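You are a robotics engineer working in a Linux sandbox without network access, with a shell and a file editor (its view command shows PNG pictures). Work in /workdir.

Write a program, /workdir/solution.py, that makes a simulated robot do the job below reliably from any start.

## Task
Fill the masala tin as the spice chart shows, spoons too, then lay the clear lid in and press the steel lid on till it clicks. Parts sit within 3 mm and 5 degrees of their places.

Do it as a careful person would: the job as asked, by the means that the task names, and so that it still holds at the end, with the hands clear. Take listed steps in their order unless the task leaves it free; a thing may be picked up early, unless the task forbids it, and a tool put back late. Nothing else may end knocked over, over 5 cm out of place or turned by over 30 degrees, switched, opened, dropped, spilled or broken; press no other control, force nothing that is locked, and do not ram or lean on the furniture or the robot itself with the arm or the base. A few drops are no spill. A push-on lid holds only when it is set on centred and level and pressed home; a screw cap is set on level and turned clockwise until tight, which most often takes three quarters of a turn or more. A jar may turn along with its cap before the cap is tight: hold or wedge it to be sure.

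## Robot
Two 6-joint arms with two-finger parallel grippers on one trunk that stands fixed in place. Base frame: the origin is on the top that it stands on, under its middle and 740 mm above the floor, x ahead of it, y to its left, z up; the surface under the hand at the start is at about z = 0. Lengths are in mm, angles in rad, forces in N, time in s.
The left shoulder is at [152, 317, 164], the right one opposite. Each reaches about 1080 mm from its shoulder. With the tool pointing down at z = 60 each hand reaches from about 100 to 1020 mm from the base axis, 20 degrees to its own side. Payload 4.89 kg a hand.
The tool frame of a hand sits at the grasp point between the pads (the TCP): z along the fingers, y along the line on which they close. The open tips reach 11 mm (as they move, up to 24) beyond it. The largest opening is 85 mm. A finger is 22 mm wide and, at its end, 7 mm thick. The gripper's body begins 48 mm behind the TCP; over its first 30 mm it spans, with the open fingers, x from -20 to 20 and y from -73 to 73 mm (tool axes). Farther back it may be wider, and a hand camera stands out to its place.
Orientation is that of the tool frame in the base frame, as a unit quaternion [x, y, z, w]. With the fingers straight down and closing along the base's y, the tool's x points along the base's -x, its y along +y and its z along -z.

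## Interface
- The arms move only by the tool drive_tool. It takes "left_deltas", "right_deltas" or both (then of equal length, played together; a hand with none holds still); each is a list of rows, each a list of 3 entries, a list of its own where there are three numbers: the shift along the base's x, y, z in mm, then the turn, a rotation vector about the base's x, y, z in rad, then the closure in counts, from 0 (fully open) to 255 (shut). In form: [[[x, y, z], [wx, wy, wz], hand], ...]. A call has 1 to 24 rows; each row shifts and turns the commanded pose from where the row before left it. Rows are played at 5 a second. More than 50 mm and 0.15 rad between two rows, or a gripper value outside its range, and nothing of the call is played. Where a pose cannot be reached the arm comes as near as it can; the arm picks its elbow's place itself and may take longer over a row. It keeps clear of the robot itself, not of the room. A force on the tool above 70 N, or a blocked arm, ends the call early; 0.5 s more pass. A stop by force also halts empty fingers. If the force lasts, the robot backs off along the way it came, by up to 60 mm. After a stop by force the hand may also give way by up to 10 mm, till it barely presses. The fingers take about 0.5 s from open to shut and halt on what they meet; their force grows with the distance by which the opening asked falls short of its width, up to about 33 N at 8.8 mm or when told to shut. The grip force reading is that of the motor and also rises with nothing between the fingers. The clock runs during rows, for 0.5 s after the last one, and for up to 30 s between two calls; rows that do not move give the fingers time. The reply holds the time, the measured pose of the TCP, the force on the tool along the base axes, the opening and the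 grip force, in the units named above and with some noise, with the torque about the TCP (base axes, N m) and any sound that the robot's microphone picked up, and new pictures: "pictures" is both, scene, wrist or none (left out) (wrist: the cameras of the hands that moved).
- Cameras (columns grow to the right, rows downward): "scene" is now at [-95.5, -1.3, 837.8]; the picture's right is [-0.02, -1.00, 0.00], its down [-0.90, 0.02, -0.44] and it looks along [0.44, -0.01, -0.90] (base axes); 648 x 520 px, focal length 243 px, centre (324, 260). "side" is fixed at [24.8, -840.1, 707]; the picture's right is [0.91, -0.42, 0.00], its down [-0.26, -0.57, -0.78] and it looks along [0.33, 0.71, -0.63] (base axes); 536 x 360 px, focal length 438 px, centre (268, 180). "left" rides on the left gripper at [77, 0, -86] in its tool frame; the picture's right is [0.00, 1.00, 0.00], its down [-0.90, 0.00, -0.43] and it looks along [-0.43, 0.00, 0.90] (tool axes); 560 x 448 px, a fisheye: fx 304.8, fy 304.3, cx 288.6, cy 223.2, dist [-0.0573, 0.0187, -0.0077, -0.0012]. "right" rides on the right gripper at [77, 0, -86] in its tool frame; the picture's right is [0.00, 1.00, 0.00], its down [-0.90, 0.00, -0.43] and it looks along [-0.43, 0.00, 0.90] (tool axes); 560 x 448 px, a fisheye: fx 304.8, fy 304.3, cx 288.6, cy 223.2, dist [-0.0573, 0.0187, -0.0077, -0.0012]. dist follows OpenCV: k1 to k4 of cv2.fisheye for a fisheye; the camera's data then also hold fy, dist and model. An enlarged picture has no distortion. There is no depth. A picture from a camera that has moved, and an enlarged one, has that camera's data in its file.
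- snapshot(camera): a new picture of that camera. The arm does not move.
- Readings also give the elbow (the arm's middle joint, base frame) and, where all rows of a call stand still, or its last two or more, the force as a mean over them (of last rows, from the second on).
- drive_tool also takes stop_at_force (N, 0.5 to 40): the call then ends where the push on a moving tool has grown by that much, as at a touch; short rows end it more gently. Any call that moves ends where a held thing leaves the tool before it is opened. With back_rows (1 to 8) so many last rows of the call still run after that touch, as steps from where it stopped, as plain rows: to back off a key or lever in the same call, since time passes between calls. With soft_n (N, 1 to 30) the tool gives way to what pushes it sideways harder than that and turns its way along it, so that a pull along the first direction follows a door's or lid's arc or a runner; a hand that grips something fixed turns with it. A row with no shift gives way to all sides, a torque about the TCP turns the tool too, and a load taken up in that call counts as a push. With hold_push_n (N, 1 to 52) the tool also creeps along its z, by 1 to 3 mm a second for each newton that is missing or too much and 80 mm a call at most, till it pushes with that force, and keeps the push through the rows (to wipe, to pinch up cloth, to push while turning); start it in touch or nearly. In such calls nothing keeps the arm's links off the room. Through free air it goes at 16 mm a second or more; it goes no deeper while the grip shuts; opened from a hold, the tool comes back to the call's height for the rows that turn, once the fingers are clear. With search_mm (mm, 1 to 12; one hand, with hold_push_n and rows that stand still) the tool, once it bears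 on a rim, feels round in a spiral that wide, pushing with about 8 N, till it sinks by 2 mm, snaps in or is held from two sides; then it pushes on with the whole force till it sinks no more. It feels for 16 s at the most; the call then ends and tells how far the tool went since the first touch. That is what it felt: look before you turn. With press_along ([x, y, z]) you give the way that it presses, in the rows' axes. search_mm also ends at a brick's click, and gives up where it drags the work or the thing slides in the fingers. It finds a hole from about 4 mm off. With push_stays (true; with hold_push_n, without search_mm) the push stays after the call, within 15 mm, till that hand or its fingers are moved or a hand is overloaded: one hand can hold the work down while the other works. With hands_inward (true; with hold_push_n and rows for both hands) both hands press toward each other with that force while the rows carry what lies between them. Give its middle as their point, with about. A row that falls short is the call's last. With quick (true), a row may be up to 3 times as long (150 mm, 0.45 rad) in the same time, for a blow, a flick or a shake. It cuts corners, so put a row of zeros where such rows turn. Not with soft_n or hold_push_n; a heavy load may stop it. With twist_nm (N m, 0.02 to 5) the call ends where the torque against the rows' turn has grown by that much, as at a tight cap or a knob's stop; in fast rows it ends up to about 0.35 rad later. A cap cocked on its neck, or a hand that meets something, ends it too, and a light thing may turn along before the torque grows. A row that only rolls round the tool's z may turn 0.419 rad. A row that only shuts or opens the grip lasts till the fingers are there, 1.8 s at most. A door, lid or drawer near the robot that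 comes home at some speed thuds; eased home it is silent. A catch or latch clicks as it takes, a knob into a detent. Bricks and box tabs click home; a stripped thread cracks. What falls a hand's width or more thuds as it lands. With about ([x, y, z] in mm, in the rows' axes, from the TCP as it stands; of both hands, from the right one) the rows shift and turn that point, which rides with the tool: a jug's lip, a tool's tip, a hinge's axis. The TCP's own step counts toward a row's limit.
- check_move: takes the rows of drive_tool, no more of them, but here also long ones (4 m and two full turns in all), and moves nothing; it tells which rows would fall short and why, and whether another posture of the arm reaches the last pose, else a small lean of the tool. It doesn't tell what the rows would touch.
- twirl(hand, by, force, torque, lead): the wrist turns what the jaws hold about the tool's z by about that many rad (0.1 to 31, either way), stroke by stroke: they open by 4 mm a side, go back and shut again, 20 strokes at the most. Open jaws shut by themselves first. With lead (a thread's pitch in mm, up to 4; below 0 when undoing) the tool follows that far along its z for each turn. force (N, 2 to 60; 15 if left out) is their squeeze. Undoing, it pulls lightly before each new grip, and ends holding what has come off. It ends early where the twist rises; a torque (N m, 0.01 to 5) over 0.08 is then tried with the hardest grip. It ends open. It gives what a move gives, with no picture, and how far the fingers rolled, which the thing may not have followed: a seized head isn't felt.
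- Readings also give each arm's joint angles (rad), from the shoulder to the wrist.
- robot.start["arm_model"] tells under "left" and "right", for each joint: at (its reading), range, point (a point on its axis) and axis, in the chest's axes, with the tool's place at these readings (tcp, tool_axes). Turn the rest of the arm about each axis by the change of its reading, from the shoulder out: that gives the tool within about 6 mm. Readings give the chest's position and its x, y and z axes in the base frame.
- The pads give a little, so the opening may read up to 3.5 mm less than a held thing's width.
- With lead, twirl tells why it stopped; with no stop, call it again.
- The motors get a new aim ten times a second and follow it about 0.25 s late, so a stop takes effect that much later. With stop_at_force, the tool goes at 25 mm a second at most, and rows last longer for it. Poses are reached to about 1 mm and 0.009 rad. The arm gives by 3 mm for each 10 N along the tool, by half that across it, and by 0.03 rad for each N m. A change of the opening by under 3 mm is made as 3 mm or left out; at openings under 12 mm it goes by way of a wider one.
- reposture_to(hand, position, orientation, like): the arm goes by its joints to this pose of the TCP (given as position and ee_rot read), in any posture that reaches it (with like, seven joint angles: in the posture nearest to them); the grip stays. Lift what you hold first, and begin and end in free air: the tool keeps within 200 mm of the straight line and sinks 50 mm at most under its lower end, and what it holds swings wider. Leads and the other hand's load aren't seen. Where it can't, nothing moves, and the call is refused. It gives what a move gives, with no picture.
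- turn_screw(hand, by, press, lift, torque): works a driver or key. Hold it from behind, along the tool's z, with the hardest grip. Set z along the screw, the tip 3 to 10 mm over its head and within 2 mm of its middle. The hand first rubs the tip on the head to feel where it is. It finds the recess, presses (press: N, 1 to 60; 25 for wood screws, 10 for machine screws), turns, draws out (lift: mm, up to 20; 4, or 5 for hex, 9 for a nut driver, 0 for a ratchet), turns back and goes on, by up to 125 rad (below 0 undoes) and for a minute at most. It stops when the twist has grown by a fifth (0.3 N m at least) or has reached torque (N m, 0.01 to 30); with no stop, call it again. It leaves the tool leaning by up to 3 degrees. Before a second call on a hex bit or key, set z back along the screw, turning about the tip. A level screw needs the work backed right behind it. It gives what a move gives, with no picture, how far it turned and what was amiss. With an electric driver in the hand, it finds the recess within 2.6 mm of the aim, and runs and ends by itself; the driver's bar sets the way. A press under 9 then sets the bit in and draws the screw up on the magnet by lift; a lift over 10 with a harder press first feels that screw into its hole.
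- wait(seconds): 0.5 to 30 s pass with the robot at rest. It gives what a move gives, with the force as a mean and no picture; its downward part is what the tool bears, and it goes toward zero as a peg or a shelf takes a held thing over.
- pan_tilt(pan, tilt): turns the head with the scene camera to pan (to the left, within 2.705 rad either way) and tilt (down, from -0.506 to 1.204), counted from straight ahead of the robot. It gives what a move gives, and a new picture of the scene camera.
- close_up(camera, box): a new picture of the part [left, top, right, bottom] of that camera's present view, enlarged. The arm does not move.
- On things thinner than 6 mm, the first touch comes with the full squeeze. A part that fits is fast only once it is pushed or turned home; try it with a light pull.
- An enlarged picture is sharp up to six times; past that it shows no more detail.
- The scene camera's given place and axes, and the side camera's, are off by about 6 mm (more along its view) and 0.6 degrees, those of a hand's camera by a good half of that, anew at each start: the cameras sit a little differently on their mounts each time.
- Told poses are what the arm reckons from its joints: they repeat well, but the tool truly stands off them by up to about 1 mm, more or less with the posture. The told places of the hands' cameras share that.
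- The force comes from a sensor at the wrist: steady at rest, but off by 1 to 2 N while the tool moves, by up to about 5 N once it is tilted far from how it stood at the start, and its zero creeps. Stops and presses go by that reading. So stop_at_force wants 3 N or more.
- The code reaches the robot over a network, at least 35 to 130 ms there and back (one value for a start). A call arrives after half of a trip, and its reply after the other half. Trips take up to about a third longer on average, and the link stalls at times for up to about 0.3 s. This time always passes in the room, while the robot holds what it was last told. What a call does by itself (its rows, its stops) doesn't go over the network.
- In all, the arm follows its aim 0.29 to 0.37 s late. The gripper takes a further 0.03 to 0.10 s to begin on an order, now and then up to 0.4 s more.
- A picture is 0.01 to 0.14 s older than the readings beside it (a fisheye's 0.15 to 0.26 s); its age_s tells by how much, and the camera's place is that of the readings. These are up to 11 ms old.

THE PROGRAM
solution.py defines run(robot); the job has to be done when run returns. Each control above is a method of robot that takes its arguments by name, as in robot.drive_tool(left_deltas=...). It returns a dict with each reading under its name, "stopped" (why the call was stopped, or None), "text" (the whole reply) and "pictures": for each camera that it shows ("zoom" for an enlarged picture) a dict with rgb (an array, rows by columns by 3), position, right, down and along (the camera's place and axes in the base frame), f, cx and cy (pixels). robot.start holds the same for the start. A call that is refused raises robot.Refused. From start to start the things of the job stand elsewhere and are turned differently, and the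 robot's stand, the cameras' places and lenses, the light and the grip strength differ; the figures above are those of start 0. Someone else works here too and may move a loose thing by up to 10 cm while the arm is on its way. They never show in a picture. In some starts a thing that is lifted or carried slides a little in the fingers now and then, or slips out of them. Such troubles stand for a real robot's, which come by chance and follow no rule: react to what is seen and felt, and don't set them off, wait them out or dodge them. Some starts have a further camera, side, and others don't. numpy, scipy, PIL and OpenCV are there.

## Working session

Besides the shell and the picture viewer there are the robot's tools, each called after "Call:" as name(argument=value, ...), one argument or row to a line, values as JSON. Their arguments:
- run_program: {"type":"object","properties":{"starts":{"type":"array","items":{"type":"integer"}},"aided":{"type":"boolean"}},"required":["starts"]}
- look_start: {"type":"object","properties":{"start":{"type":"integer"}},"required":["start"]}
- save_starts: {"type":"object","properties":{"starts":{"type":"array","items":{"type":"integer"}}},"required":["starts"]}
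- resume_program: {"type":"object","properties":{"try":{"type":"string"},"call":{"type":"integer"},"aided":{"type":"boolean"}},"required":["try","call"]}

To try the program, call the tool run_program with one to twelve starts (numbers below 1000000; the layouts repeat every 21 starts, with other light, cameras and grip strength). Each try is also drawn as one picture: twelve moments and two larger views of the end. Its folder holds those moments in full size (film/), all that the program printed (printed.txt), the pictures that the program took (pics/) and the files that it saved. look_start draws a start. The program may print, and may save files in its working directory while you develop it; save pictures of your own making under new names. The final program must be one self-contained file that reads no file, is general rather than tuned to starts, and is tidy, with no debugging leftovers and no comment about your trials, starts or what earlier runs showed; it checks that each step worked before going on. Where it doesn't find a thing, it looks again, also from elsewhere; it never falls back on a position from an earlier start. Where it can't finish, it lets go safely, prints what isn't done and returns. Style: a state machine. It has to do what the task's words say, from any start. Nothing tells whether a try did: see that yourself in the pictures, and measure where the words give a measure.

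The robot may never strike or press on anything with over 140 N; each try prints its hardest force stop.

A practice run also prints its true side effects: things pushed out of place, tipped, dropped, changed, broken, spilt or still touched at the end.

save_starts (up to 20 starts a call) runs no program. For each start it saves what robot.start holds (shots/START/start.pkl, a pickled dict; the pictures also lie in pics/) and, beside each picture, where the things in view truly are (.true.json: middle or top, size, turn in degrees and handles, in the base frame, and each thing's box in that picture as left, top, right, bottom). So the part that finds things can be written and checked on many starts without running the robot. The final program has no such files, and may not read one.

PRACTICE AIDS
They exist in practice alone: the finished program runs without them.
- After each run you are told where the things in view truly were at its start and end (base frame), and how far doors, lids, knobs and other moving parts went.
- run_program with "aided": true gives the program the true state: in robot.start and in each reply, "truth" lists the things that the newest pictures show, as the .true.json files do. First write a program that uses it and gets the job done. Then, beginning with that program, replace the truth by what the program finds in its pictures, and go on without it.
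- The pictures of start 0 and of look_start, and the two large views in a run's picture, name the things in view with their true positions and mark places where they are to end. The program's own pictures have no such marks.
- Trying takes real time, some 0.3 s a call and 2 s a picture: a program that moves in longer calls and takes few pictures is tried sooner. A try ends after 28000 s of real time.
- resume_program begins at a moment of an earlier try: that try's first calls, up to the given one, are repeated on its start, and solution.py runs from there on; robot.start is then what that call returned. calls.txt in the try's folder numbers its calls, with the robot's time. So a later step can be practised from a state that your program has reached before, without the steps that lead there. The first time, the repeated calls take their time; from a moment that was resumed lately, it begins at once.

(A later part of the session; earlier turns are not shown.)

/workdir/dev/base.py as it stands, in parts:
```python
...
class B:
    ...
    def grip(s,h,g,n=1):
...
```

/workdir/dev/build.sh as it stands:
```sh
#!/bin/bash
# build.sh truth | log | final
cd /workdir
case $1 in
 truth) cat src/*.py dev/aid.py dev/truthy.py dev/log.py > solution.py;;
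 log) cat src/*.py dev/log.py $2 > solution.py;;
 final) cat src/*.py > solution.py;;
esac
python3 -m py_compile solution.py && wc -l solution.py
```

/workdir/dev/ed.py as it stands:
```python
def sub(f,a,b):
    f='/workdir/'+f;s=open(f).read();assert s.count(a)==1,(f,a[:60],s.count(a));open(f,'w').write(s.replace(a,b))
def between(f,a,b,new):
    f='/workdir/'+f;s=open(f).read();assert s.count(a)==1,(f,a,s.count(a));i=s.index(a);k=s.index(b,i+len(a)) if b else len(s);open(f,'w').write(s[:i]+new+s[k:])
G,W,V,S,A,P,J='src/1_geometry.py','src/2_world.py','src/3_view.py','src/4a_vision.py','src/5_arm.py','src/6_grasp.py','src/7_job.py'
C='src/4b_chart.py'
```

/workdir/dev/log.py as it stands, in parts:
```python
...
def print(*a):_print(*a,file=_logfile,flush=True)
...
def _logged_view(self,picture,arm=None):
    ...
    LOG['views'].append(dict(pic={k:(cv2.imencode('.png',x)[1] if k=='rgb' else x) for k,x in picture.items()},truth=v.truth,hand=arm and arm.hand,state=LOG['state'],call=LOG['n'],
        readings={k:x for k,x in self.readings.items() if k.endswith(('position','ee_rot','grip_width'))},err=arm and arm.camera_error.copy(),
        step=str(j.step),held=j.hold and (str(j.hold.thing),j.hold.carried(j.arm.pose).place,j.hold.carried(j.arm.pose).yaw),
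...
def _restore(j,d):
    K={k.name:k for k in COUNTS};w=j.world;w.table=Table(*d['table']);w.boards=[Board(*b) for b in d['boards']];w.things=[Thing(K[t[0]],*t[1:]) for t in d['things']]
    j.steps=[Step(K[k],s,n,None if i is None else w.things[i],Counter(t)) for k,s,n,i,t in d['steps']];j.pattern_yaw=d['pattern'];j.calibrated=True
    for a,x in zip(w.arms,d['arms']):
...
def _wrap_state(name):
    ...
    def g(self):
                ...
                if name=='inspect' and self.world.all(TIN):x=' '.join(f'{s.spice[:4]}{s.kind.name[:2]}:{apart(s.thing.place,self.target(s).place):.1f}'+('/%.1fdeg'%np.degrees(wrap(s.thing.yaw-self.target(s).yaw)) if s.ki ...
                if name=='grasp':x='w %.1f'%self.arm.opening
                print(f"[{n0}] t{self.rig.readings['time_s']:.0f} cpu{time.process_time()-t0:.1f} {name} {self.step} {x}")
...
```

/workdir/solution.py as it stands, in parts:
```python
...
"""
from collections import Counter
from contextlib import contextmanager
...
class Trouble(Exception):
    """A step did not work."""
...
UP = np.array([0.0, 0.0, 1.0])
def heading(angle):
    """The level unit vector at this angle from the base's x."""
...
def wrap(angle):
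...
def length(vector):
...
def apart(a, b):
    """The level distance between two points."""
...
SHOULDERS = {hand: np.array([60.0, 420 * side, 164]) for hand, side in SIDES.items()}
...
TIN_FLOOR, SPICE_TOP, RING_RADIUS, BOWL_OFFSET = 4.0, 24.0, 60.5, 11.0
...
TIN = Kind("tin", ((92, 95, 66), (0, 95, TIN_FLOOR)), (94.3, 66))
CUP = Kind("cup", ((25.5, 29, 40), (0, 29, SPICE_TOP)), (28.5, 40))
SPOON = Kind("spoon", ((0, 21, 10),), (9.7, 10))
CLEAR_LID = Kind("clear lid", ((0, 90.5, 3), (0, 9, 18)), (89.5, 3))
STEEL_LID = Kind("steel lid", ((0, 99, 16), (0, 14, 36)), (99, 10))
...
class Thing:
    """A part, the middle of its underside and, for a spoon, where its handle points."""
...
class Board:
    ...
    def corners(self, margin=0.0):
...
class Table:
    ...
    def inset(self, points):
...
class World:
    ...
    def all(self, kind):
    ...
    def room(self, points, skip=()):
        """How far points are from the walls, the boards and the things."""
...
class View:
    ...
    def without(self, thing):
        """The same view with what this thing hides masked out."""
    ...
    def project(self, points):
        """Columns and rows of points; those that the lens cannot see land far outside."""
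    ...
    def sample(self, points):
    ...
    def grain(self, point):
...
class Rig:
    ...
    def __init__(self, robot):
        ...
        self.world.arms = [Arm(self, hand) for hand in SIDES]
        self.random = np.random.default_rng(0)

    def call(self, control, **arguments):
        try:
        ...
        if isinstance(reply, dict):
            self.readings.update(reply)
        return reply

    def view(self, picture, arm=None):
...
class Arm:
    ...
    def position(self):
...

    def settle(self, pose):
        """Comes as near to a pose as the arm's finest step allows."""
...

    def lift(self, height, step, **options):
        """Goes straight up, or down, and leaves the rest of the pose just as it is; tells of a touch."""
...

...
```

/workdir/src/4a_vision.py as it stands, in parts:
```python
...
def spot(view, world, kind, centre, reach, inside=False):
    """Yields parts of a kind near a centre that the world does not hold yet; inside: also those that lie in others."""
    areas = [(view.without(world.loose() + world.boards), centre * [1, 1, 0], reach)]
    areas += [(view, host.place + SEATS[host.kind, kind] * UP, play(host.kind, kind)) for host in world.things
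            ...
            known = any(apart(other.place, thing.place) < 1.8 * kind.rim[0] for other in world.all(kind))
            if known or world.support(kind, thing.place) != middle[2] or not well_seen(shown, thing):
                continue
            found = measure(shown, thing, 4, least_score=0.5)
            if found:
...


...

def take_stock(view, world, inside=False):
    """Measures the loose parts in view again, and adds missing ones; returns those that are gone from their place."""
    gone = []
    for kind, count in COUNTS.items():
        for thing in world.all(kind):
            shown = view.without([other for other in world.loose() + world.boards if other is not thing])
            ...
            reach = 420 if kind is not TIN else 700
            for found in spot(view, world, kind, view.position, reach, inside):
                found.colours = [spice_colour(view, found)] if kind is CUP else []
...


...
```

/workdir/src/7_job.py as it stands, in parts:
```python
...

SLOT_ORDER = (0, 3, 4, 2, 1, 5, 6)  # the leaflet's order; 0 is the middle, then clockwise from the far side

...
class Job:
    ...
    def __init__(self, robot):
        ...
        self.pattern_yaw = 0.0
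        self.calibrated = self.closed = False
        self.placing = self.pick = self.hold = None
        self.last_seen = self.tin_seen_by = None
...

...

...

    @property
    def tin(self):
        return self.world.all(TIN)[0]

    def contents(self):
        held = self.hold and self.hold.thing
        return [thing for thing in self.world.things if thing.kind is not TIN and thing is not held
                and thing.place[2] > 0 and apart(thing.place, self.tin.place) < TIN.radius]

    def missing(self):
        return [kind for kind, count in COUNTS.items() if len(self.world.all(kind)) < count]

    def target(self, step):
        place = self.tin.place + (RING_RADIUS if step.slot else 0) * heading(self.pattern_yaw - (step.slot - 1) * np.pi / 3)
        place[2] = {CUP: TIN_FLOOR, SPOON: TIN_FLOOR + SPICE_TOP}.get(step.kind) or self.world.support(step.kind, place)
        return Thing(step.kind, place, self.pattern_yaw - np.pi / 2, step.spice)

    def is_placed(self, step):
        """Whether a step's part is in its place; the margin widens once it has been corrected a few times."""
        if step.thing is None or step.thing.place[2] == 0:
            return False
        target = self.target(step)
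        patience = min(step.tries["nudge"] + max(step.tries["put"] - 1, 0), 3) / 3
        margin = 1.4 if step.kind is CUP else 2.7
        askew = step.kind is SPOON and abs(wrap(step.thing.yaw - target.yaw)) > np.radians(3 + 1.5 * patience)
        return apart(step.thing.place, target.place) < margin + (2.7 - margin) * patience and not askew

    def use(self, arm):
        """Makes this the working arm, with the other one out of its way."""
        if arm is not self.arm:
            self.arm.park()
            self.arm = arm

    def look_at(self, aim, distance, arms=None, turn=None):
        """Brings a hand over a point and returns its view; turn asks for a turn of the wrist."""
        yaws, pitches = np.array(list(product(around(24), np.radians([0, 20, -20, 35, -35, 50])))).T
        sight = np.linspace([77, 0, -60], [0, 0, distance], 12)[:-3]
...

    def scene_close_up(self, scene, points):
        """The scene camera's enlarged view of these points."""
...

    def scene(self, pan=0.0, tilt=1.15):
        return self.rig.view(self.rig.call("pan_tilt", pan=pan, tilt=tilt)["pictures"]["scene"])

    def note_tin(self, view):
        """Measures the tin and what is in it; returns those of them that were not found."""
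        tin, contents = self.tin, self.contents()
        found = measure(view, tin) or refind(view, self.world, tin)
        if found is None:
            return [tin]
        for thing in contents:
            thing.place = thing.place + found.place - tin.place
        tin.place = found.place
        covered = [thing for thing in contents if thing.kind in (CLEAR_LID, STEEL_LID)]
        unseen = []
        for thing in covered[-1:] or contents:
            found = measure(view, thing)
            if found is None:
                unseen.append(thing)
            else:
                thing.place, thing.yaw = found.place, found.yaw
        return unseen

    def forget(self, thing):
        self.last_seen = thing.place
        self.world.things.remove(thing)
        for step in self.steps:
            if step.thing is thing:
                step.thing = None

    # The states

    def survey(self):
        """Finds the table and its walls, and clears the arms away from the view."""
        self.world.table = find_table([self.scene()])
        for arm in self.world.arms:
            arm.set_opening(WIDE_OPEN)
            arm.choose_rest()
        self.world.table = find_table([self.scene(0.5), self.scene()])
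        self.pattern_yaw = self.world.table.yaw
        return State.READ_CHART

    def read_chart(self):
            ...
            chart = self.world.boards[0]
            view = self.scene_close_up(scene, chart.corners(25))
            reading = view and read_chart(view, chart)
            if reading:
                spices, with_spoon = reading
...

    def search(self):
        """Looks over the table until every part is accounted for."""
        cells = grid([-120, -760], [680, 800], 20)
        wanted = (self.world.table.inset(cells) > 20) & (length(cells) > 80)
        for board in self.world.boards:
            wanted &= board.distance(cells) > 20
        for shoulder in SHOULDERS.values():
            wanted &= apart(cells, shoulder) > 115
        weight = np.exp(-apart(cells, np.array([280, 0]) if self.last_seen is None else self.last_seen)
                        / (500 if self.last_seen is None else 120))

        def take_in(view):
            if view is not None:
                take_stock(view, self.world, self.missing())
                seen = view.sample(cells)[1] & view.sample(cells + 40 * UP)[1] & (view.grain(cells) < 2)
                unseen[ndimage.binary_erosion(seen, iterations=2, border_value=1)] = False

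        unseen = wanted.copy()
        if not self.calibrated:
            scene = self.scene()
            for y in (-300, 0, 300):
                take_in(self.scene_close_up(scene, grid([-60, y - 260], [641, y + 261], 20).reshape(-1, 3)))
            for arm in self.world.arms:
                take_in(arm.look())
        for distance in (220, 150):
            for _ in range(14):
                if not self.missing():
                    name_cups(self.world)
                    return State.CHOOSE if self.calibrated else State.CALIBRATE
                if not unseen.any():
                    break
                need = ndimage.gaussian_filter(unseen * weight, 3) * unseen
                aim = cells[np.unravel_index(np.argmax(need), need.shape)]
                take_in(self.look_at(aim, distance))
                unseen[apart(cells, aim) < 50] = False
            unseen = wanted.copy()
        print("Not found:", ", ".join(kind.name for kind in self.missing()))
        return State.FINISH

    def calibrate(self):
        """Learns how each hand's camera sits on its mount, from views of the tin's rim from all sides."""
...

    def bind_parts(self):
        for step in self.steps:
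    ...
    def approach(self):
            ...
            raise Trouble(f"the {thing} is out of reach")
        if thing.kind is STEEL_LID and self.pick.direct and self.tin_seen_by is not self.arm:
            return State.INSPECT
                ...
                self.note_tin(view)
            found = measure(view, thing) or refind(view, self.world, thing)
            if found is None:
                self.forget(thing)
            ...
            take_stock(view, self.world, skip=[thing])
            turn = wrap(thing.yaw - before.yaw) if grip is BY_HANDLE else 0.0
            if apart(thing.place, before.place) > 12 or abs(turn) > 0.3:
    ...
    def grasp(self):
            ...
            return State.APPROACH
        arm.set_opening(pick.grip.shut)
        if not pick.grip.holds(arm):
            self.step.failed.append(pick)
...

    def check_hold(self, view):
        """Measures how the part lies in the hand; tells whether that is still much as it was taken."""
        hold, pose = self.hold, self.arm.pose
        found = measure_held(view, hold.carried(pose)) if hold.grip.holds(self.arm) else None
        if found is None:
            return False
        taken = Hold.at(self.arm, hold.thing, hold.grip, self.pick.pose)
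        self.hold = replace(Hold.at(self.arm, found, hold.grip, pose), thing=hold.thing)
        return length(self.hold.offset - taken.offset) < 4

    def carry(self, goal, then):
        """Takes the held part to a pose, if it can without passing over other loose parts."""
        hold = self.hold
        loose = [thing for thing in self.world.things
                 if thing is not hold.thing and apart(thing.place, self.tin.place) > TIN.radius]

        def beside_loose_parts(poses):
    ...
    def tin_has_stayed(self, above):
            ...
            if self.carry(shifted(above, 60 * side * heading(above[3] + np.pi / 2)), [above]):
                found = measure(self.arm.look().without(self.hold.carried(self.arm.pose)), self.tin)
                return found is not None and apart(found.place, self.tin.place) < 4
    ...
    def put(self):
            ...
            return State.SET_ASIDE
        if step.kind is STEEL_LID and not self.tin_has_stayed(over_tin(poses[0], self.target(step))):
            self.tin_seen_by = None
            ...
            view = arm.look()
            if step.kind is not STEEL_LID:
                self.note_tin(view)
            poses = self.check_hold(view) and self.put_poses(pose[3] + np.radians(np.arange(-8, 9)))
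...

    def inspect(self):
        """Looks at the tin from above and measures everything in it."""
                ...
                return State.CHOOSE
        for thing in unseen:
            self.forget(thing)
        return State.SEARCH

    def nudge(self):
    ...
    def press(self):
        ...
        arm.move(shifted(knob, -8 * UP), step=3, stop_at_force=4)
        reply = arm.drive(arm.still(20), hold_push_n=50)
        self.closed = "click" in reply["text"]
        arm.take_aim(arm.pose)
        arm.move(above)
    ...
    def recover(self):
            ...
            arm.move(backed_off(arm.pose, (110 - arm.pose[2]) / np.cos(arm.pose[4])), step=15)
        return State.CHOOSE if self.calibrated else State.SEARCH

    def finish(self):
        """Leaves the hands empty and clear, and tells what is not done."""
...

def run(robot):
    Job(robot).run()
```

View /workdir/v/show.png

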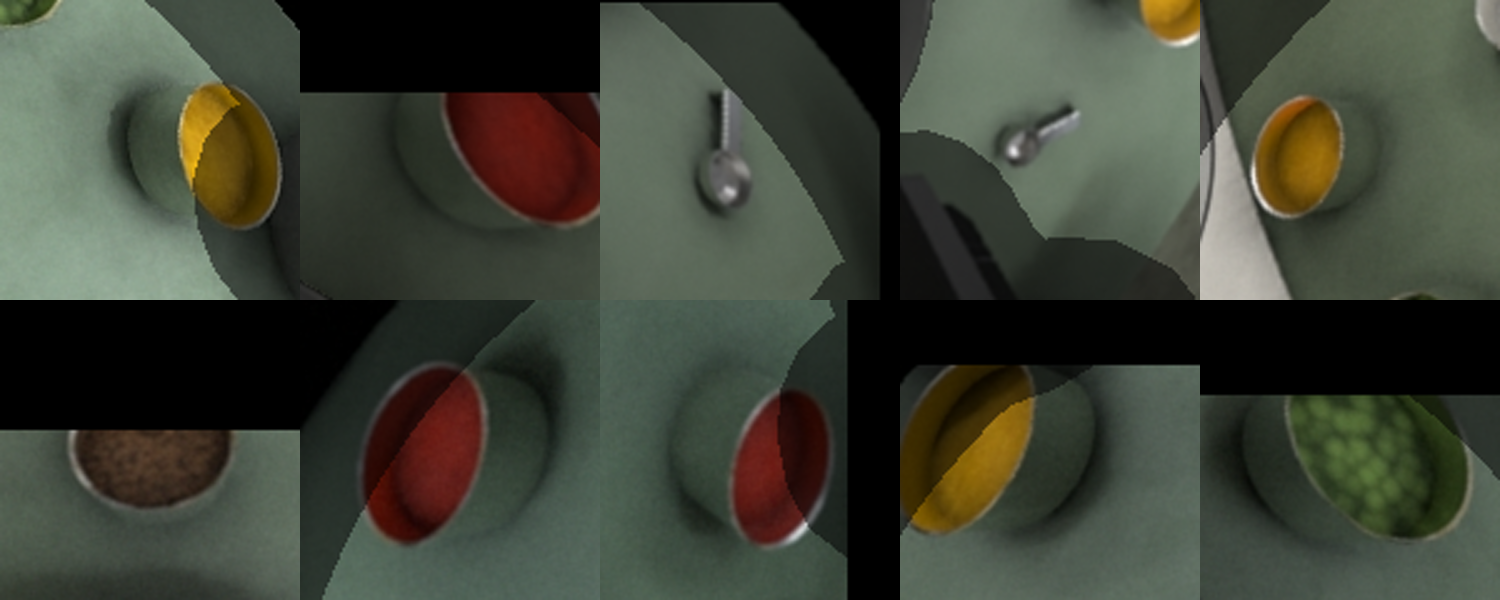

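```bash
cd /workdir/dev && cat > x.py <<'E'
from ed import *
sub(S,'least_score=0.5)','least_score=0.52 if kind is CUP else 0.42)')
sub(S,'''def take_stock(view, world, inside=False):
    """Measures the loose parts in view again, and adds missing ones; returns those that are gone from their place."""
    gone = []
    for kind, count in COUNTS.items():
''','''def take_stock(view, world, kinds, inside=False):
    """Measures the loose parts of these kinds again and adds missing ones; returns those gone from their place."""
    gone = []
    for kind in kinds:
        count = COUNTS[kind]
''')
sub(A,'''        self.random = np.random.default_rng(0)
''','''        self.random = np.random.default_rng(0)
        self.heard_click = False
''')
sub(A,'''            self.readings.update(reply)
''','''            self.readings.update(reply)
            self.heard_click |= bool(re.search(r"heard:.*(click|snap)", reply["text"]))
''')
sub(G,'from collections import Counter','import re\nfrom collections import Counter')
between(A,'    def settle(self, pose):','    def lift(','''    def trim(self, pose):
        """Comes as near to a pose, on the level, as the arm's finest step allows."""
        for _ in range(2):
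            miss = pose[:2] - self.position[:2]
            if np.abs(miss).max() > 0.65:
                self.play([[[*miss, 0], [0, 0, 0], self.closure]])
                self.take_aim(self.pose)

''')
sub(J,'''        self.calibrated = self.closed = False
''','''        self.closed = False
''')
between(J,'    def contents(self):','    def use(self','''    @property
    def calibrated(self):
        return all(arm.camera_error is not None for arm in self.world.arms)

    def contents(self):
        held = self.hold and self.hold.thing
        return [thing for thing in self.world.things if thing.kind is not TIN and thing is not held
                and thing.place[2] > 0 and apart(thing.place, self.tin.place) < TIN.radius]

    def missing(self):
        kinds = COUNTS if self.calibrated else [TIN]
        return [kind for kind in kinds if len(self.world.all(kind)) < COUNTS[kind]]

    def places(self, step):
        """Where a step's part belongs in the tin and, for a spoon, also the middle of its cup."""
        place = self.tin.place + (RING_RADIUS if step.slot else 0) * heading(self.pattern_yaw - (step.slot - 1) * np.pi / 3)
        if step.kind is not SPOON:
            return [place + SEATS[TIN, step.kind] * UP]
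        cups = [cup.place for cup in self.world.all(CUP) if apart(cup.place, place) < 10]
        return [middle + SPICE_TOP * UP for middle in [place + TIN_FLOOR * UP, *cups]]

    def target(self, step):
        """Where to leave a step's part; a spoon goes a hair toward its bowl, for the fingers' sake."""
        yaw = self.pattern_yaw - np.pi / 2
        return Thing(step.kind, np.mean(self.places(step), 0) - 0.6 * (step.kind is SPOON) * heading(yaw), yaw, step.spice)

    def is_placed(self, step):
        """Whether a step's part is in its place; the margins widen once it has been corrected a few times."""
        if step.thing is None or step.thing.place[2] != self.target(step).place[2]:
            return False
        patience = min(step.tries["nudge"] + max(step.tries["put"] - 1, 0), 3) / 3
        margin = {CUP: 1.6 + 1.1 * patience, SPOON: 2.6 + 0.4 * patience}.get(step.kind, 4.5)
        askew = step.kind is SPOON and abs(wrap(step.thing.yaw - self.target(step).yaw)) > np.radians(3.5 + 1.5 * patience)
        return not askew and all(apart(step.thing.place, place) < margin for place in self.places(step))

''')
between(J,'    def scene_close_up(','    # The states','''    def scene(self, pan=0.0, tilt=1.15):
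        return self.rig.view(self.rig.call("pan_tilt", pan=pan, tilt=tilt)["pictures"]["scene"])

    def close_up(self, scene, points):
        """The scene camera's enlarged view of these points."""
        pixels = np.clip(scene.project(points), 0, scene.free.shape[::-1])
        box = [*pixels.min(0).tolist(), *pixels.max(0).tolist()]
        return self.rig.view(self.rig.call("close_up", camera="scene", box=box)["pictures"]["zoom"])

    def note_table(self, view, kinds=COUNTS):
        for thing in take_stock(view, self.world, kinds, inside=self.last_seen is not None):
            self.forget(thing)

    def note_tin(self, view):
        """Measures the tin and what shows in it; returns those of them that were not found."""
        tin, contents = self.tin, sorted(self.contents(), key=lambda thing: -thing.place[2])
        lids = [thing for thing in contents if thing.kind in LIDS]
        landmark = lids[0] if lids and lids[0].kind is STEEL_LID else tin
        found = locate(view, self.world, landmark, [tin, *contents])
        if found is None:
            return [landmark]
        shift = (found.place - tin.place) * [1, 1, 0]
        for thing in (tin, *contents):
            thing.place = thing.place + shift
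        landmark.place, unseen = found.place, []
        for thing in lids[:1] or contents:
            found = measure(view.without([self.hold.carried(self.arm.pose)] if self.hold else []), thing)
            if found is None:
                unseen.append(thing)
            else:
                thing.place, thing.yaw = found.place, found.yaw
        return unseen

    def forget(self, thing):
        """Strikes a part that is not where it was from the world, together with what lay in it."""
        self.last_seen = thing.place
        lost = [other for other in self.world.things if other is thing or (thing.kind, other.kind) in SEATS
                and other.place[2] > thing.place[2] and apart(other.place, thing.place) < thing.kind.radius]
        self.world.things = [other for other in self.world.things if other not in lost]
        for step in self.steps:
            if step.thing in lost:
                step.thing = None

''')
sub(J,'''            view = self.scene_close_up(scene, chart.corners(25))
            reading = view and read_chart(view, chart)
''','''            reading = read_chart(self.close_up(scene, chart.corners(30)), chart)
''')
between(J,'    def search(self):','    def bind_parts(','''    def search(self):
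        """Looks over the table until every part is accounted for; before the calibration, only for the tin."""
        for pan in (0, 0.4, -0.4):
            if TIN in self.missing() and not self.calibrated:
                self.note_table(self.scene(pan), [TIN])
        cells = grid([-120, -760], [680, 800], 20)
        wanted = (self.world.table.inset(cells) > 20) & (length(cells) > 80)
        wanted &= np.min([apart(cells, shoulder) for shoulder in SHOULDERS.values()], 0) > 115
        focus, spread = (np.array([280, 0]), 500) if self.last_seen is None else (self.last_seen, 120)
        for distance in (200, 140, 260):
            unseen = wanted.copy()
            for _ in range(14):
                if not self.missing():
                    return State.CHOOSE if self.calibrated else State.CALIBRATE
                unseen &= self.world.room(cells + 2 * UP) > 10
                if not unseen.any():
                    break
                need = ndimage.gaussian_filter(unseen * np.exp(-apart(cells, focus) / spread), 3) * unseen
                aim = cells[np.unravel_index(np.argmax(need), need.shape)]
                unseen[apart(cells, aim) < 50] = False
                view = self.look_at(aim, distance)
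                if view is not None:
                    self.note_table(view, COUNTS if self.calibrated else [TIN])
                    seen = view.sample(cells)[1] & view.sample(cells + 40 * UP)[1] & (view.grain(cells) < 1.1)
                    unseen[ndimage.binary_erosion(seen, border_value=1)] = False
        print("Not found:", ", ".join(kind.name for kind in self.missing()))
        return State.FINISH

    def calibrate(self):
        """Learns how a hand's camera sits on its mount, from views of the tin's rim from all sides."""
        arm = min(self.world.arms, key=lambda arm: (arm.camera_error is not None, arm is not self.arm))
        sightings = []
        for turn, distance in ((2.2, 150), (1.1, 60), (0, 170), (-1.1, 60), (-2.2, 110)):
            view = self.look_at(self.tin.place + TIN.height * UP, distance, [arm], turn)
            found = view and measure(view, self.tin, 35, least_score=0.45)
            if found:
                self.tin.place = found.place * [1, 1, 0]
                sightings.append((view, arm.axes, found))
        error, disagreement = fit_camera(sightings) if len(sightings) > 2 else (None, np.inf)
        if disagreement > 0.6 + 0.1 * len(self.troubles):
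            self.forget(self.tin)
            raise Trouble("the tin did not stay in its place for the calibration")
        arm.camera_error = error
        views = [view.corrected(axes, error) for view, axes, _ in sightings]
        self.world.boards = [fit_board(views, board) for board in self.world.boards]
        self.note_tin(views[-1])
        for view in views:
            self.note_table(view)
        return State.CHOOSE if self.calibrated else State.CALIBRATE

    def choose(self):
        """Takes the first step that is not done."""
        if self.missing():
            return State.SEARCH
        name_cups(self.world)
        self.bind_parts()
        covered = max([0] + [index for index, step in enumerate(self.steps)
                             if step.kind in LIDS and step.thing in self.contents()])
        open_steps = [step for step in self.steps[covered:] if not self.is_placed(step)]
        if not open_steps:
            return State.PRESS
        self.step = step = open_steps[0]
        if step.tries["put"] > 7 or step.tries["nudge"] > 7 or step.tries["approach"] > 24:
            return State.FINISH
        if step.kind is CUP and step.thing in self.contents() and apart(step.thing.place, self.target(step).place) < 15:
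            return State.NUDGE
        return State.APPROACH

''')
sub(J,"SLOT_ORDER = ","LIDS = (CLEAR_LID, STEEL_LID)\nSLOT_ORDER = ")
sub(J,"        if thing.kind is STEEL_LID and self.pick.direct and self.tin_seen_by is not self.arm:","        if thing.kind in LIDS and self.pick.direct and self.tin_seen_by is not self.arm:")
between(J,'''            found = measure(view, thing) or refind(view, self.world, thing)
''','''            turn = wrap(thing.yaw''','''            found = locate(view, self.world, thing)
            if found is None:
                self.forget(thing)
                return State.SEARCH
            thing.place, thing.yaw = found.place, found.yaw
            self.note_table(view)
            if self.missing():
                return State.SEARCH
''')
sub(J,'''                name_cups(self.world)
                return State.GRASP if''','''                name_cups(self.world)
                return State.GRASP if''')
sub(J,'''        arm.set_opening(pick.grip.shut)
''','''        arm.trim(pick.pose)
        arm.set_opening(pick.grip.shut)
''')
between(J,'    def check_hold(self, view):','    def carry(','''    def check_hold(self, view):
        """Measures how the part lies in the hand; tells whether that is still much as it was taken."""
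        hold, pose = self.hold, self.arm.pose
        if not hold.grip.holds(self.arm):
            raise Trouble(f"the {hold.thing} has slipped out")
        found = measure_held(view, hold.carried(pose))
        if found is None:
            return self.step.tries["put"] > 3
        taken = Hold.at(self.arm, hold.thing, hold.grip, self.pick.pose)
        self.hold = replace(Hold.at(self.arm, found, hold.grip, pose), thing=hold.thing)
        return length(self.hold.offset - taken.offset) < 4

''')
sub(J,'''        loose = [thing for thing in self.world.things
                 if thing is not hold.thing and apart(thing.place, self.tin.place) > TIN.radius]
''','''        loose = [thing for thing in self.world.loose() if thing not in (hold.thing, self.tin)]
''')
sub(J,'without(self.hold.carried(self.arm.pose)), self.tin)','without([self.hold.carried(self.arm.pose)]), self.tin)')
sub(J,"        if step.kind is STEEL_LID and not self.tin_has_stayed(","        if step.kind in LIDS and not self.tin_has_stayed(")
between(J,'''            if step.kind is not STEEL_LID:
                self.note_tin(view)''','    def inspect(','''            if step.kind not in LIDS and self.tin in self.note_tin(view):
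                self.tin_seen_by = None
                return State.SET_ASIDE
            poses = self.check_hold(view) and self.put_poses(pose[3] + np.radians(np.arange(-8, 9)))
            if not poses:
                return State.SET_ASIDE
            pose, above = poses[0], over_tin(poses[0], self.target(step))
            lined_up = apart(above, arm.pose) < 5
            arm.move(above)
            if lined_up:
                self.rig.heard_click = False
                if self.lower(pose) < (7.5 if step.kind is STEEL_LID else 2.5):
                    arm.trim(pose)
                    self.let_go(self.hold.grip.width + RELEASE)
                    arm.lift(20, 8)
                    return State.INSPECT
                arm.move(above, step=15)
        self.tin_seen_by = None
        return State.SET_ASIDE

''')
sub(J,"        if thing.kind in LIDS and self.pick.direct and self.tin_seen_by is not self.arm:","        if self.pick.direct and (self.tin_seen_by is None or thing.kind in LIDS and self.tin_seen_by is not self.arm):")
sub(J,'''        for thing in unseen:
            self.forget(thing)
        return State.SEARCH
''','''        for thing in unseen:
            self.forget(thing)
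        return State.SEARCH
''')
sub(J,'''        reply = arm.drive(arm.still(20), hold_push_n=50)
        self.closed = "click" in reply["text"]
''','''        arm.drive(arm.still(20), hold_push_n=50)
        self.closed = self.rig.heard_click
''')
sub(J,'''        return State.CHOOSE if self.calibrated else State.SEARCH

    def finish''','''        thing = self.step and self.step.thing
        if not self.calibrated or self.missing():
            return State.SEARCH
        if thing in self.world.loose():
            self.forget(thing)
            return State.SEARCH
        return State.INSPECT

    def finish''')
sub('dev/log.py',"j.pattern_yaw=d['pattern'];j.calibrated=True","j.pattern_yaw=d['pattern']")
sub('dev/log.py',"err=arm and arm.camera_error.copy()","err=arm and arm.camera_error")
sub('dev/log.py',"def run(robot):",'''_fc=fit_camera
def fit_camera(s):
    r=_fc(s);print('   camera',len(s),r[0]*[1,1,1,1e3,1e3,1e3],'spread %.2f'%r[1]);return r
_fg=Job.forget
def _f(self,t):print('   forget',t,t.place);_fg(self,t)
Job.forget=_f
_lc=locate
def locate(view,world,thing,carried=()):
    r=_lc(view,world,thing,carried)
    if r is None or apart(r.place,thing.place)>3:print('   locate',thing,thing.place,'->',r and r.place,'view',getattr(view,'index',None))
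    return r
_mh=measure_held
def measure_held(view,thing):
    r=_mh(view,thing)
    if r is None:print('   held unseen, view',view.index)
    return r
_tr=Arm.trim
def _t(self,pose):
    a=self.position[:2]-pose[:2];_tr(self,pose)
    if np.abs(a).max()>.65:print('   trim',a,'->',self.position[:2]-pose[:2])
Arm.trim=_t
def run(robot):''')
sub('dev/log.py',"                if name=='grasp':","                if name in('search','calibrate'):x=' '.join(f'{t.kind.name[:3]}{t.place[:2].round()}' for t in self.world.things)\n                if name=='grasp':")
E
python3 x.py && ./build.sh log && python3 -m pyflakes ../solution.py 2>&1 | head; sed -n '/def approach/,/def reachable/p' ../src/7_job.py
```

```text
1912 solution.py
python3.13: No module named pyflakes
    def approach(self):
        """Brings the open hand just over the part, and checks that the part is where it was."""
        step, thing = self.step, self.step.thing
        step.tries["approach"] += 1
        self.placing = Placing(self.world, thing, self.target(step))
        direct = list(self.placing.picks(thing))
        easy = [pick for pick in direct if pick.roomy and not pick.count_like(step.failed)]
        self.pick, path = (self.reachable(easy) or self.reachable(direct + list(shifting_picks(self.world, thing)))
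                           or (None, None))
        if self.pick is None:
            raise Trouble(f"the {thing} is out of reach")
        if self.pick.direct and (self.tin_seen_by is None or thing.kind in LIDS and self.tin_seen_by is not self.arm):
            return State.INSPECT
        arm, grip = self.arm, self.pick.grip
        arm.set_opening(self.pick.opening)
        arm.follow(path)
        for _ in range(3):
            before, view = replace(thing), arm.look()
            if thing in self.contents():
                self.note_tin(view)
            found = locate(view, self.world, thing)
            if found is None:
                self.forget(thing)
                return State.SEARCH
            thing.place, thing.yaw = found.place, found.yaw
            self.note_table(view)
            if self.missing():
                return State.SEARCH
            turn = wrap(thing.yaw - before.yaw) if grip is BY_HANDLE else 0.0
            if apart(thing.place, before.place) > 12 or abs(turn) > 0.3:
                return State.CHOOSE
            self.pick.pose = grip.poses(arm, thing, self.pick.pose[4], self.pick.pose[3:4] + turn)[0]
            if apart(thing.place, before.place) < 3 and abs(turn) < 0.1:
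                name_cups(self.world)
                return State.GRASP if thing.kind is not CUP or thing.spice == self.step.spice else State.CHOOSE
            arm.move(grip.hover(self.pick.pose))
        return State.CHOOSE

    def reachable(self, picks):
```

```bash
cd /workdir/dev && cat > x.py <<'E'
from ed import *
sub(S,'centre * [1, 1, 0], reach)]','centre, reach)]')
sub(S,'world.support(kind, thing.place) != middle[2]','world.support(kind, thing.place) > middle[2]')
sub(S,'spot(view, world, kind, view.position, reach, inside)','spot(view, world, kind, view.position * [1, 1, 0], reach, kind in handled)')
sub(S,'''def take_stock(view, world, kinds, inside=False):
    """Measures the loose parts of these kinds again and adds missing ones; returns those gone from their place."""''','''def take_stock(view, world, kinds, handled=()):
    """Measures the loose parts of these kinds again and adds missing ones; returns those gone from their place.

    Kinds that have been handled are also looked for inside other parts.
    """''')
sub(J,'''        for thing in take_stock(view, self.world, kinds, inside=self.last_seen is not None):''','''        handled = [step.kind for step in self.steps if step.tries["approach"]]
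        for thing in take_stock(view, self.world, kinds, handled):''')
sub(J,'''        for thing in lids[:1] or contents:
            found = measure(view.without([self.hold.carried(self.arm.pose)] if self.hold else []), thing)
''','''        for thing in [] if self.hold else lids[:1] or contents:
            found = measure(view, thing)
''')
E
python3 x.py && ./build.sh log
```

```text
1916 solution.py
```

Call:
run_program(
  starts=[4,9,1,16],
)

```text
start 4: the program ran to its end; ended at 514 s after 423 calls; force stops 0; side effects: none; picture: runs/029_start4/film.png
truly, at the start (base frame, mm): masala tin middle [301.0, -101.0, 33.0], turned -97.0 degrees; salt cup middle [460.0, -239.0, 20.0], turned -72.0 degrees; turmeric cup middle [75.0, -132.0, 20.0], turned -169.0 degrees; mustard cup middle [524.0, 183.0, 20.0], turned -78.0 degrees; coriander cup middle [280.0, 106.0, 20.0], turned 109.0 degrees; chilli cup middle [131.0, 18.0, 20.0], turned -52.0 degrees; cardamom cup middle [84.0, -262.0, 20.0], turned -175.0 degrees; cumin cup middle [463.0, -86.0, 20.0], turned 122.0 degrees; spice spoon middle [375.0, 125.0, 5.0], turned 14.0 degrees; spice spoon middle [470.0, 321.0, 5.0], turned 68.0 degrees; clear inner lid middle [313.0, 323.0, 9.0], turned -93.0 degrees; masala tin lid middle [272.0, -481.0, 18.0], turned -31.0 degrees; spice chart middle [628.0, -311.0, 133.0], turned -95.0 degrees; masala tin leaflet middle [675.0, 82.0, 133.0], turned -99.0 degrees
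truly, at the end (base frame, mm): masala tin middle [302.0, -88.0, 33.0], turned -98.0 degrees; salt cup middle [302.0, -88.0, 24.0], turned -46.0 degrees; turmeric cup middle [242.0, -81.0, 24.0], turned 108.0 degrees; mustard cup middle [266.0, -138.0, 24.0], turned 176.0 degrees; coriander cup middle [350.0, -55.0, 32.0], turned -30.0 degrees; chilli cup middle [131.0, 18.0, 20.0], turned -52.0 degrees; cardamom cup middle [84.0, -262.0, 20.0], turned -175.0 degrees; cumin cup middle [463.0, -86.0, 20.0], turned 122.0 degrees; spice spoon middle [375.0, 125.0, 5.0], turned 14.0 degrees; spice spoon middle [470.0, 321.0, 5.0], turned 68.0 degrees; clear inner lid middle [313.0, 323.0, 9.0], turned -93.0 degrees; masala tin lid middle [272.0, -481.0, 18.0], turned -31.0 degrees; spice chart middle [628.0, -311.0, 133.0], turned -95.0 degrees
closed False troubles ['stopped in row 12 (left hand): the held thing left the tool; the comma'] tries {'salt cup': {'approach': 2, 'put': 1}, 'coriander cup': {'approach': 2, 'put': 1}}

start 9: the program ran to its end; ended at 506 s after 426 calls; force stops 0; side effects: none; picture: runs/029_start9/film.png
truly, at the start (base frame, mm): masala tin middle [276.0, 108.0, 33.0], turned -92.0 degrees; salt cup middle [432.0, -108.0, 20.0], turned 103.0 degrees; turmeric cup middle [101.0, 4.0, 20.0], turned 42.0 degrees; mustard cup middle [346.0, 258.0, 20.0], turned -136.0 degrees; coriander cup middle [432.0, 86.0, 20.0], turned -45.0 degrees; chilli cup middle [150.0, 269.0, 20.0], turned -124.0 degrees; cardamom cup middle [255.0, -62.0, 20.0], turned -117.0 degrees; cumin cup middle [420.0, -10.0, 20.0], turned 112.0 degrees; spice spoon middle [427.0, 210.0, 5.0], turned 100.0 degrees; spice spoon middle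 [434.0, 426.0, 5.0], turned -16.0 degrees; clear inner lid middle [254.0, 419.0, 9.0], turned 93.0 degrees; masala tin lid middle [154.0, -241.0, 18.0], turned 94.0 degrees; masala tin leaflet middle [642.0, 368.0, 133.0], turned -89.0 degrees; spice chart middle [596.0, -30.0, 133.0], turned -97.0 degrees
truly, at the end (base frame, mm): masala tin middle [276.0, 108.0, 33.0], turned -92.0 degrees; salt cup middle [276.0, 108.0, 24.0], turned 124.0 degrees; turmeric cup middle [101.0, 4.0, 20.0], turned 42.0 degrees; mustard cup middle [244.0, 56.0, 24.0], turned -106.0 degrees; coriander cup middle [432.0, 86.0, 20.0], turned -45.0 degrees; chilli cup middle [150.0, 269.0, 20.0], turned -124.0 degrees; cardamom cup middle [255.0, -62.0, 20.0], turned -117.0 degrees; cumin cup middle [420.0, -10.0, 20.0], turned 112.0 degrees; spice spoon middle [427.0, 210.0, 5.0], turned 100.0 degrees; spice spoon middle [434.0, 426.0, 5.0], turned -16.0 degrees; clear inner lid middle [254.0, 419.0, 9.0], turned 93.0 degrees; masala tin lid middle [154.0, -241.0, 18.0], turned 94.0 degrees; masala tin leaflet middle [642.0, 368.0, 133.0], turned -89.0 degrees
closed False troubles [] tries {'salt cup': {'approach': 2, 'put': 1}, 'turmeric cup': {'approach': 25}}

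start 1: the program ran to its end; ended at 523 s after 392 calls; force stops 0; side effects: none; picture: runs/029_start1/film.png
truly, at the start (base frame, mm): masala tin middle [276.0, 186.0, 33.0], turned -96.0 degrees; salt cup middle [292.0, -178.0, 20.0], turned 54.0 degrees; turmeric cup middle [109.0, 22.0, 20.0], turned -161.0 degrees; mustard cup middle [420.0, 549.0, 20.0], turned 149.0 degrees; coriander cup middle [445.0, 171.0, 20.0], turned 36.0 degrees; chilli cup middle [214.0, 345.0, 20.0], turned -109.0 degrees; cardamom cup middle [222.0, 0.0, 20.0], turned 123.0 degrees; cumin cup middle [362.0, -2.0, 20.0], turned 158.0 degrees; spice spoon middle [480.0, 447.0, 5.0], turned -5.0 degrees; spice spoon middle [382.0, 412.0, 5.0], turned 160.0 degrees; clear inner lid middle [246.0, 589.0, 9.0], turned 83.0 degrees; masala tin lid middle [90.0, -210.0, 18.0], turned 163.0 degrees; spice chart middle [583.0, -80.0, 133.0], turned -91.0 degrees; masala tin leaflet middle [653.0, 424.0, 133.0], turned -93.0 degrees
truly, at the end (base frame, mm): masala tin middle [276.0, 187.0, 33.0], turned -96.0 degrees; salt cup middle [277.0, 187.0, 24.0], turned 141.0 degrees; turmeric cup middle [217.0, 192.0, 24.0], turned -161.0 degrees; mustard cup middle [242.0, 138.0, 24.0], turned 151.0 degrees; coriander cup middle [301.0, 131.0, 24.0], turned -1.0 degrees; chilli cup middle [337.0, 180.0, 24.0], turned -180.0 degrees; cardamom cup middle [312.0, 237.0, 24.0], turned -147.0 degrees; cumin cup middle [251.0, 241.0, 24.0], turned 114.0 degrees; spice spoon middle [218.0, 193.0, 33.0], turned -95.0 degrees; spice spoon middle [338.0, 181.0, 33.0], turned -96.0 degrees; clear inner lid middle [277.0, 186.0, 53.0], turned -13.0 degrees; masala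 tin lid middle [276.0, 187.0, 72.0], turned -125.0 degrees; masala tin leaflet middle [653.0, 424.0, 133.0], turned -93.0 degrees
closed True troubles [] tries {'salt cup': {'approach': 2, 'put': 1}, 'chilli cup': {'approach': 2, 'put': 1}, 'clear lid': {'approach': 2, 'put': 1}, 'steel lid': {'approach': 3, 'put': 1, 'press': 1}}

start 16: the program ran to its end; ended at 1073 s after 764 calls; force stops 0; side effects: none; picture: runs/029_start16/film.png
truly, at the start (base frame, mm): masala tin middle [191.0, -105.0, 33.0], turned -79.0 degrees; salt cup middle [527.0, -421.0, 20.0], turned 83.0 degrees; turmeric cup middle [356.0, -34.0, 20.0], turned 160.0 degrees; mustard cup middle [372.0, 202.0, 20.0], turned 105.0 degrees; coriander cup middle [457.0, 14.0, 20.0], turned 160.0 degrees; chilli cup middle [101.0, 32.0, 20.0], turned -156.0 degrees; cardamom cup middle [418.0, -148.0, 20.0], turned 90.0 degrees; cumin cup middle [456.0, -288.0, 20.0], turned -32.0 degrees; spice spoon middle [319.0, 50.0, 5.0], turned 120.0 degrees; spice spoon middle [341.0, 124.0, 5.0], turned -161.0 degrees; clear inner lid middle [111.0, 218.0, 9.0], turned 97.0 degrees; masala tin lid middle [304.0, -522.0, 18.0], turned 61.0 degrees; spice chart middle [657.0, -250.0, 133.0], turned -82.0 degrees; masala tin leaflet middle [610.0, 154.0, 133.0], turned -75.0 degrees
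truly, at the end (base frame, mm): masala tin middle [192.0, -105.0, 33.0], turned -79.0 degrees; salt cup middle [193.0, -105.0, 24.0], turned 143.0 degrees; turmeric cup middle [133.0, -116.0, 24.0], turned 118.0 degrees; mustard cup middle [172.0, -163.0, 24.0], turned 115.0 degrees; coriander cup middle [231.0, -152.0, 24.0], turned 92.0 degrees; chilli cup middle [251.0, -94.0, 24.0], turned 151.0 degrees; cardamom cup middle [212.0, -48.0, 24.0], turned 122.0 degrees; cumin cup middle [153.0, -59.0, 24.0], turned -99.0 degrees; spice spoon middle [250.0, -95.0, 33.0], turned -79.0 degrees; spice spoon middle [131.0, -116.0, 33.0], turned -80.0 degrees; clear inner lid middle [192.0, -106.0, 53.0], turned 63.0 degrees; masala tin lid middle [192.0, -105.0, 72.0], turned 159.0 degrees
closed True troubles ['the fingers met something on the way to the spoon', 'the fingers met something on the way to the spoon', 'the fingers met something on the way to the spoon', 'the fingers met something on the way to the spoon', 'the fingers met something on the way to the spoon'] tries {'salt cup': {'approach': 2, 'put': 1, 'nudge': 4}, 'mustard cup': {'approach': 1, 'put': 1, 'nudge': 3}, 'turmeric cup': {'approach': 1, 'put': 1, 'nudge': 2}, 'coriander cup': {'approach': 1, 'put': 1, 'nudge': 1}, 'chilli cup': {'approach': 1, 'put': 1, 'nudge': 1}, 'cardamom cup': {'approach': 1, 'put': 1, 'nudge': 1}, 'turmeric spoon': {'approach': 25, 'put': 1}, 'clear lid': {'approach': 7, 'put': 2}, 'steel lid': {'approach': 2, 'put': 1, 'press': 1}}
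```

```bash
cd /workdir && cut -c1-230 runs/029_start4/log.txt | head -90
```

```text
[0] t14 cpu0.4 survey None 
[11] t16 cpu1.0 read_chart None 
[13] t18 cpu0.1 search None tin[ 300. -101.]
   camera 5 [ 4.1  1.8 -1.4 -0.2 -0.4  0. ] spread 0.26
   locate tin [304.4 -97.6  -0. ] -> [ 301.6 -100.9    0. ] view None
[14] t38 cpu5.4 calibrate None tin[ 302. -101.] cup[ 459. -240.] cup[281. 105.] spo[377. 125.] cup[464. -87.] cup[  78. -129.] cup[134.  19.]
   camera 5 [ 7.1 -1.1 -5.2 -4.5  3.1 -8.8] spread 0.26
   locate tin [294.3 -97.6  -0. ] -> [ 301.9 -100.3    0. ] view None
[30] t62 cpu5.1 calibrate None tin[ 302. -100.] cup[ 459. -240.] cup[280. 106.] spo[375. 127.] cup[464. -85.] cup[  76. -132.] cup[131.  20.]
[47] t91 cpu4.5 search None tin[ 302. -100.] cup[ 461. -239.] cup[282. 107.] spo[374. 127.] cup[463. -85.] cup[  78. -133.] cup[133.  20.] cle[314. 326.] cup[524. 183.] cup[  86. -264.] ste[ 274. -481.] spo[470. 321.]
[67] t94 cpu0.2 approach salt cup right [ 461.4 -239.1   44.4    6.     0. ] w58 a0.0 o85.0 direct True s46
[70] t98 cpu0.1 inspect salt cup 
[73] t102 cpu0.2 approach salt cup right [ 460.7 -238.3   44.4    6.     0. ] w58 a0.0 o85.0 direct True s46
[77] t107 cpu0.1 grasp salt cup w 56.3
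   lower short -0.1 above [0.3 0.3] xy err [0.3 0.1] F [ 0.4 -0.4  0.7]
[81] t120 cpu0.3 put salt cup 
[89] t124 cpu0.1 inspect salt cup saltcu:0.5
[94] t131 cpu0.3 approach mustard cup left [524.3 183.1  44.4 -12.    0. ] w58 a0.0 o85.0 direct True s44
[100] t137 cpu0.1 grasp mustard cup w 57.7
   lower short -0.2 above [ 0.8 -0.2] xy err [ 0.4 -0.5] F [-0.2  0.4  1.2]
[104] t151 cpu0.3 put mustard cup 
[112] t155 cpu0.1 inspect mustard cup saltcu:1.2 mustcu:0.7
[117] t165 cpu0.4 approach turmeric cup right [  76.2 -130.6   44.4   60.     0. ] w58 a0.0 o85.0 direct True s43
[123] t171 cpu0.1 grasp turmeric cup w 57.7
   lower short -0.2 above [ 0.3 -0.1] xy err [0.3 0.3] F [-0.3  0.6  1.4]
[127] t183 cpu0.3 put turmeric cup 
[135] t187 cpu0.1 inspect turmeric cup saltcu:0.8 mustcu:1.4 turmcu:0.3
[140] t195 cpu0.3 approach coriander cup left [279.7 106.2  44.4 -33.    0. ] w58 a0.0 o85.0 direct True s37
[146] t201 cpu0.1 grasp coriander cup w 57.1
[150] t204 cpu0.2 put coriander cup 
put: stopped in row 12 (left hand): the held thing left the tool; the commanded pose is now the measured one
   no hold 0.0 25.4
   forget coriander cup [311.5 -76.5  84.7]
[153] t204 cpu0.0 recover coriander cup 
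[153] t341 cpu7.7 search coriander cup tin[ 302. -100.] cup[ 302. -100.] spo[376. 127.] cup[464. -85.] cup[242. -94.] cup[132.  20.] cle[313. 325.] cup[ 267. -150.] cup[  85. -261.] ste[ 274. -481.] spo[470. 321.] cup[287.   7.]
   locate coriander cup [287.    7.3   0. ] -> None view 74
   forget coriander cup [287.    7.3   0. ]
[270] t350 cpu0.3 approach coriander cup left [287.    7.3  44.4  -3.    0. ] w58 a0.0 o85.0 direct True s35
Not found: cup
[276] t510 cpu9.2 search coriander cup tin[ 302. -100.] cup[ 302. -100.] spo[376. 126.] cup[464. -85.] cup[242. -94.] cup[132.  19.] cle[313. 325.] cup[ 267. -150.] cup[  85. -263.] ste[ 272. -480.] spo[470. 322.]
Not done: the tin is not filled and closed.
[421] t514 cpu0.0 finish coriander cup 
```

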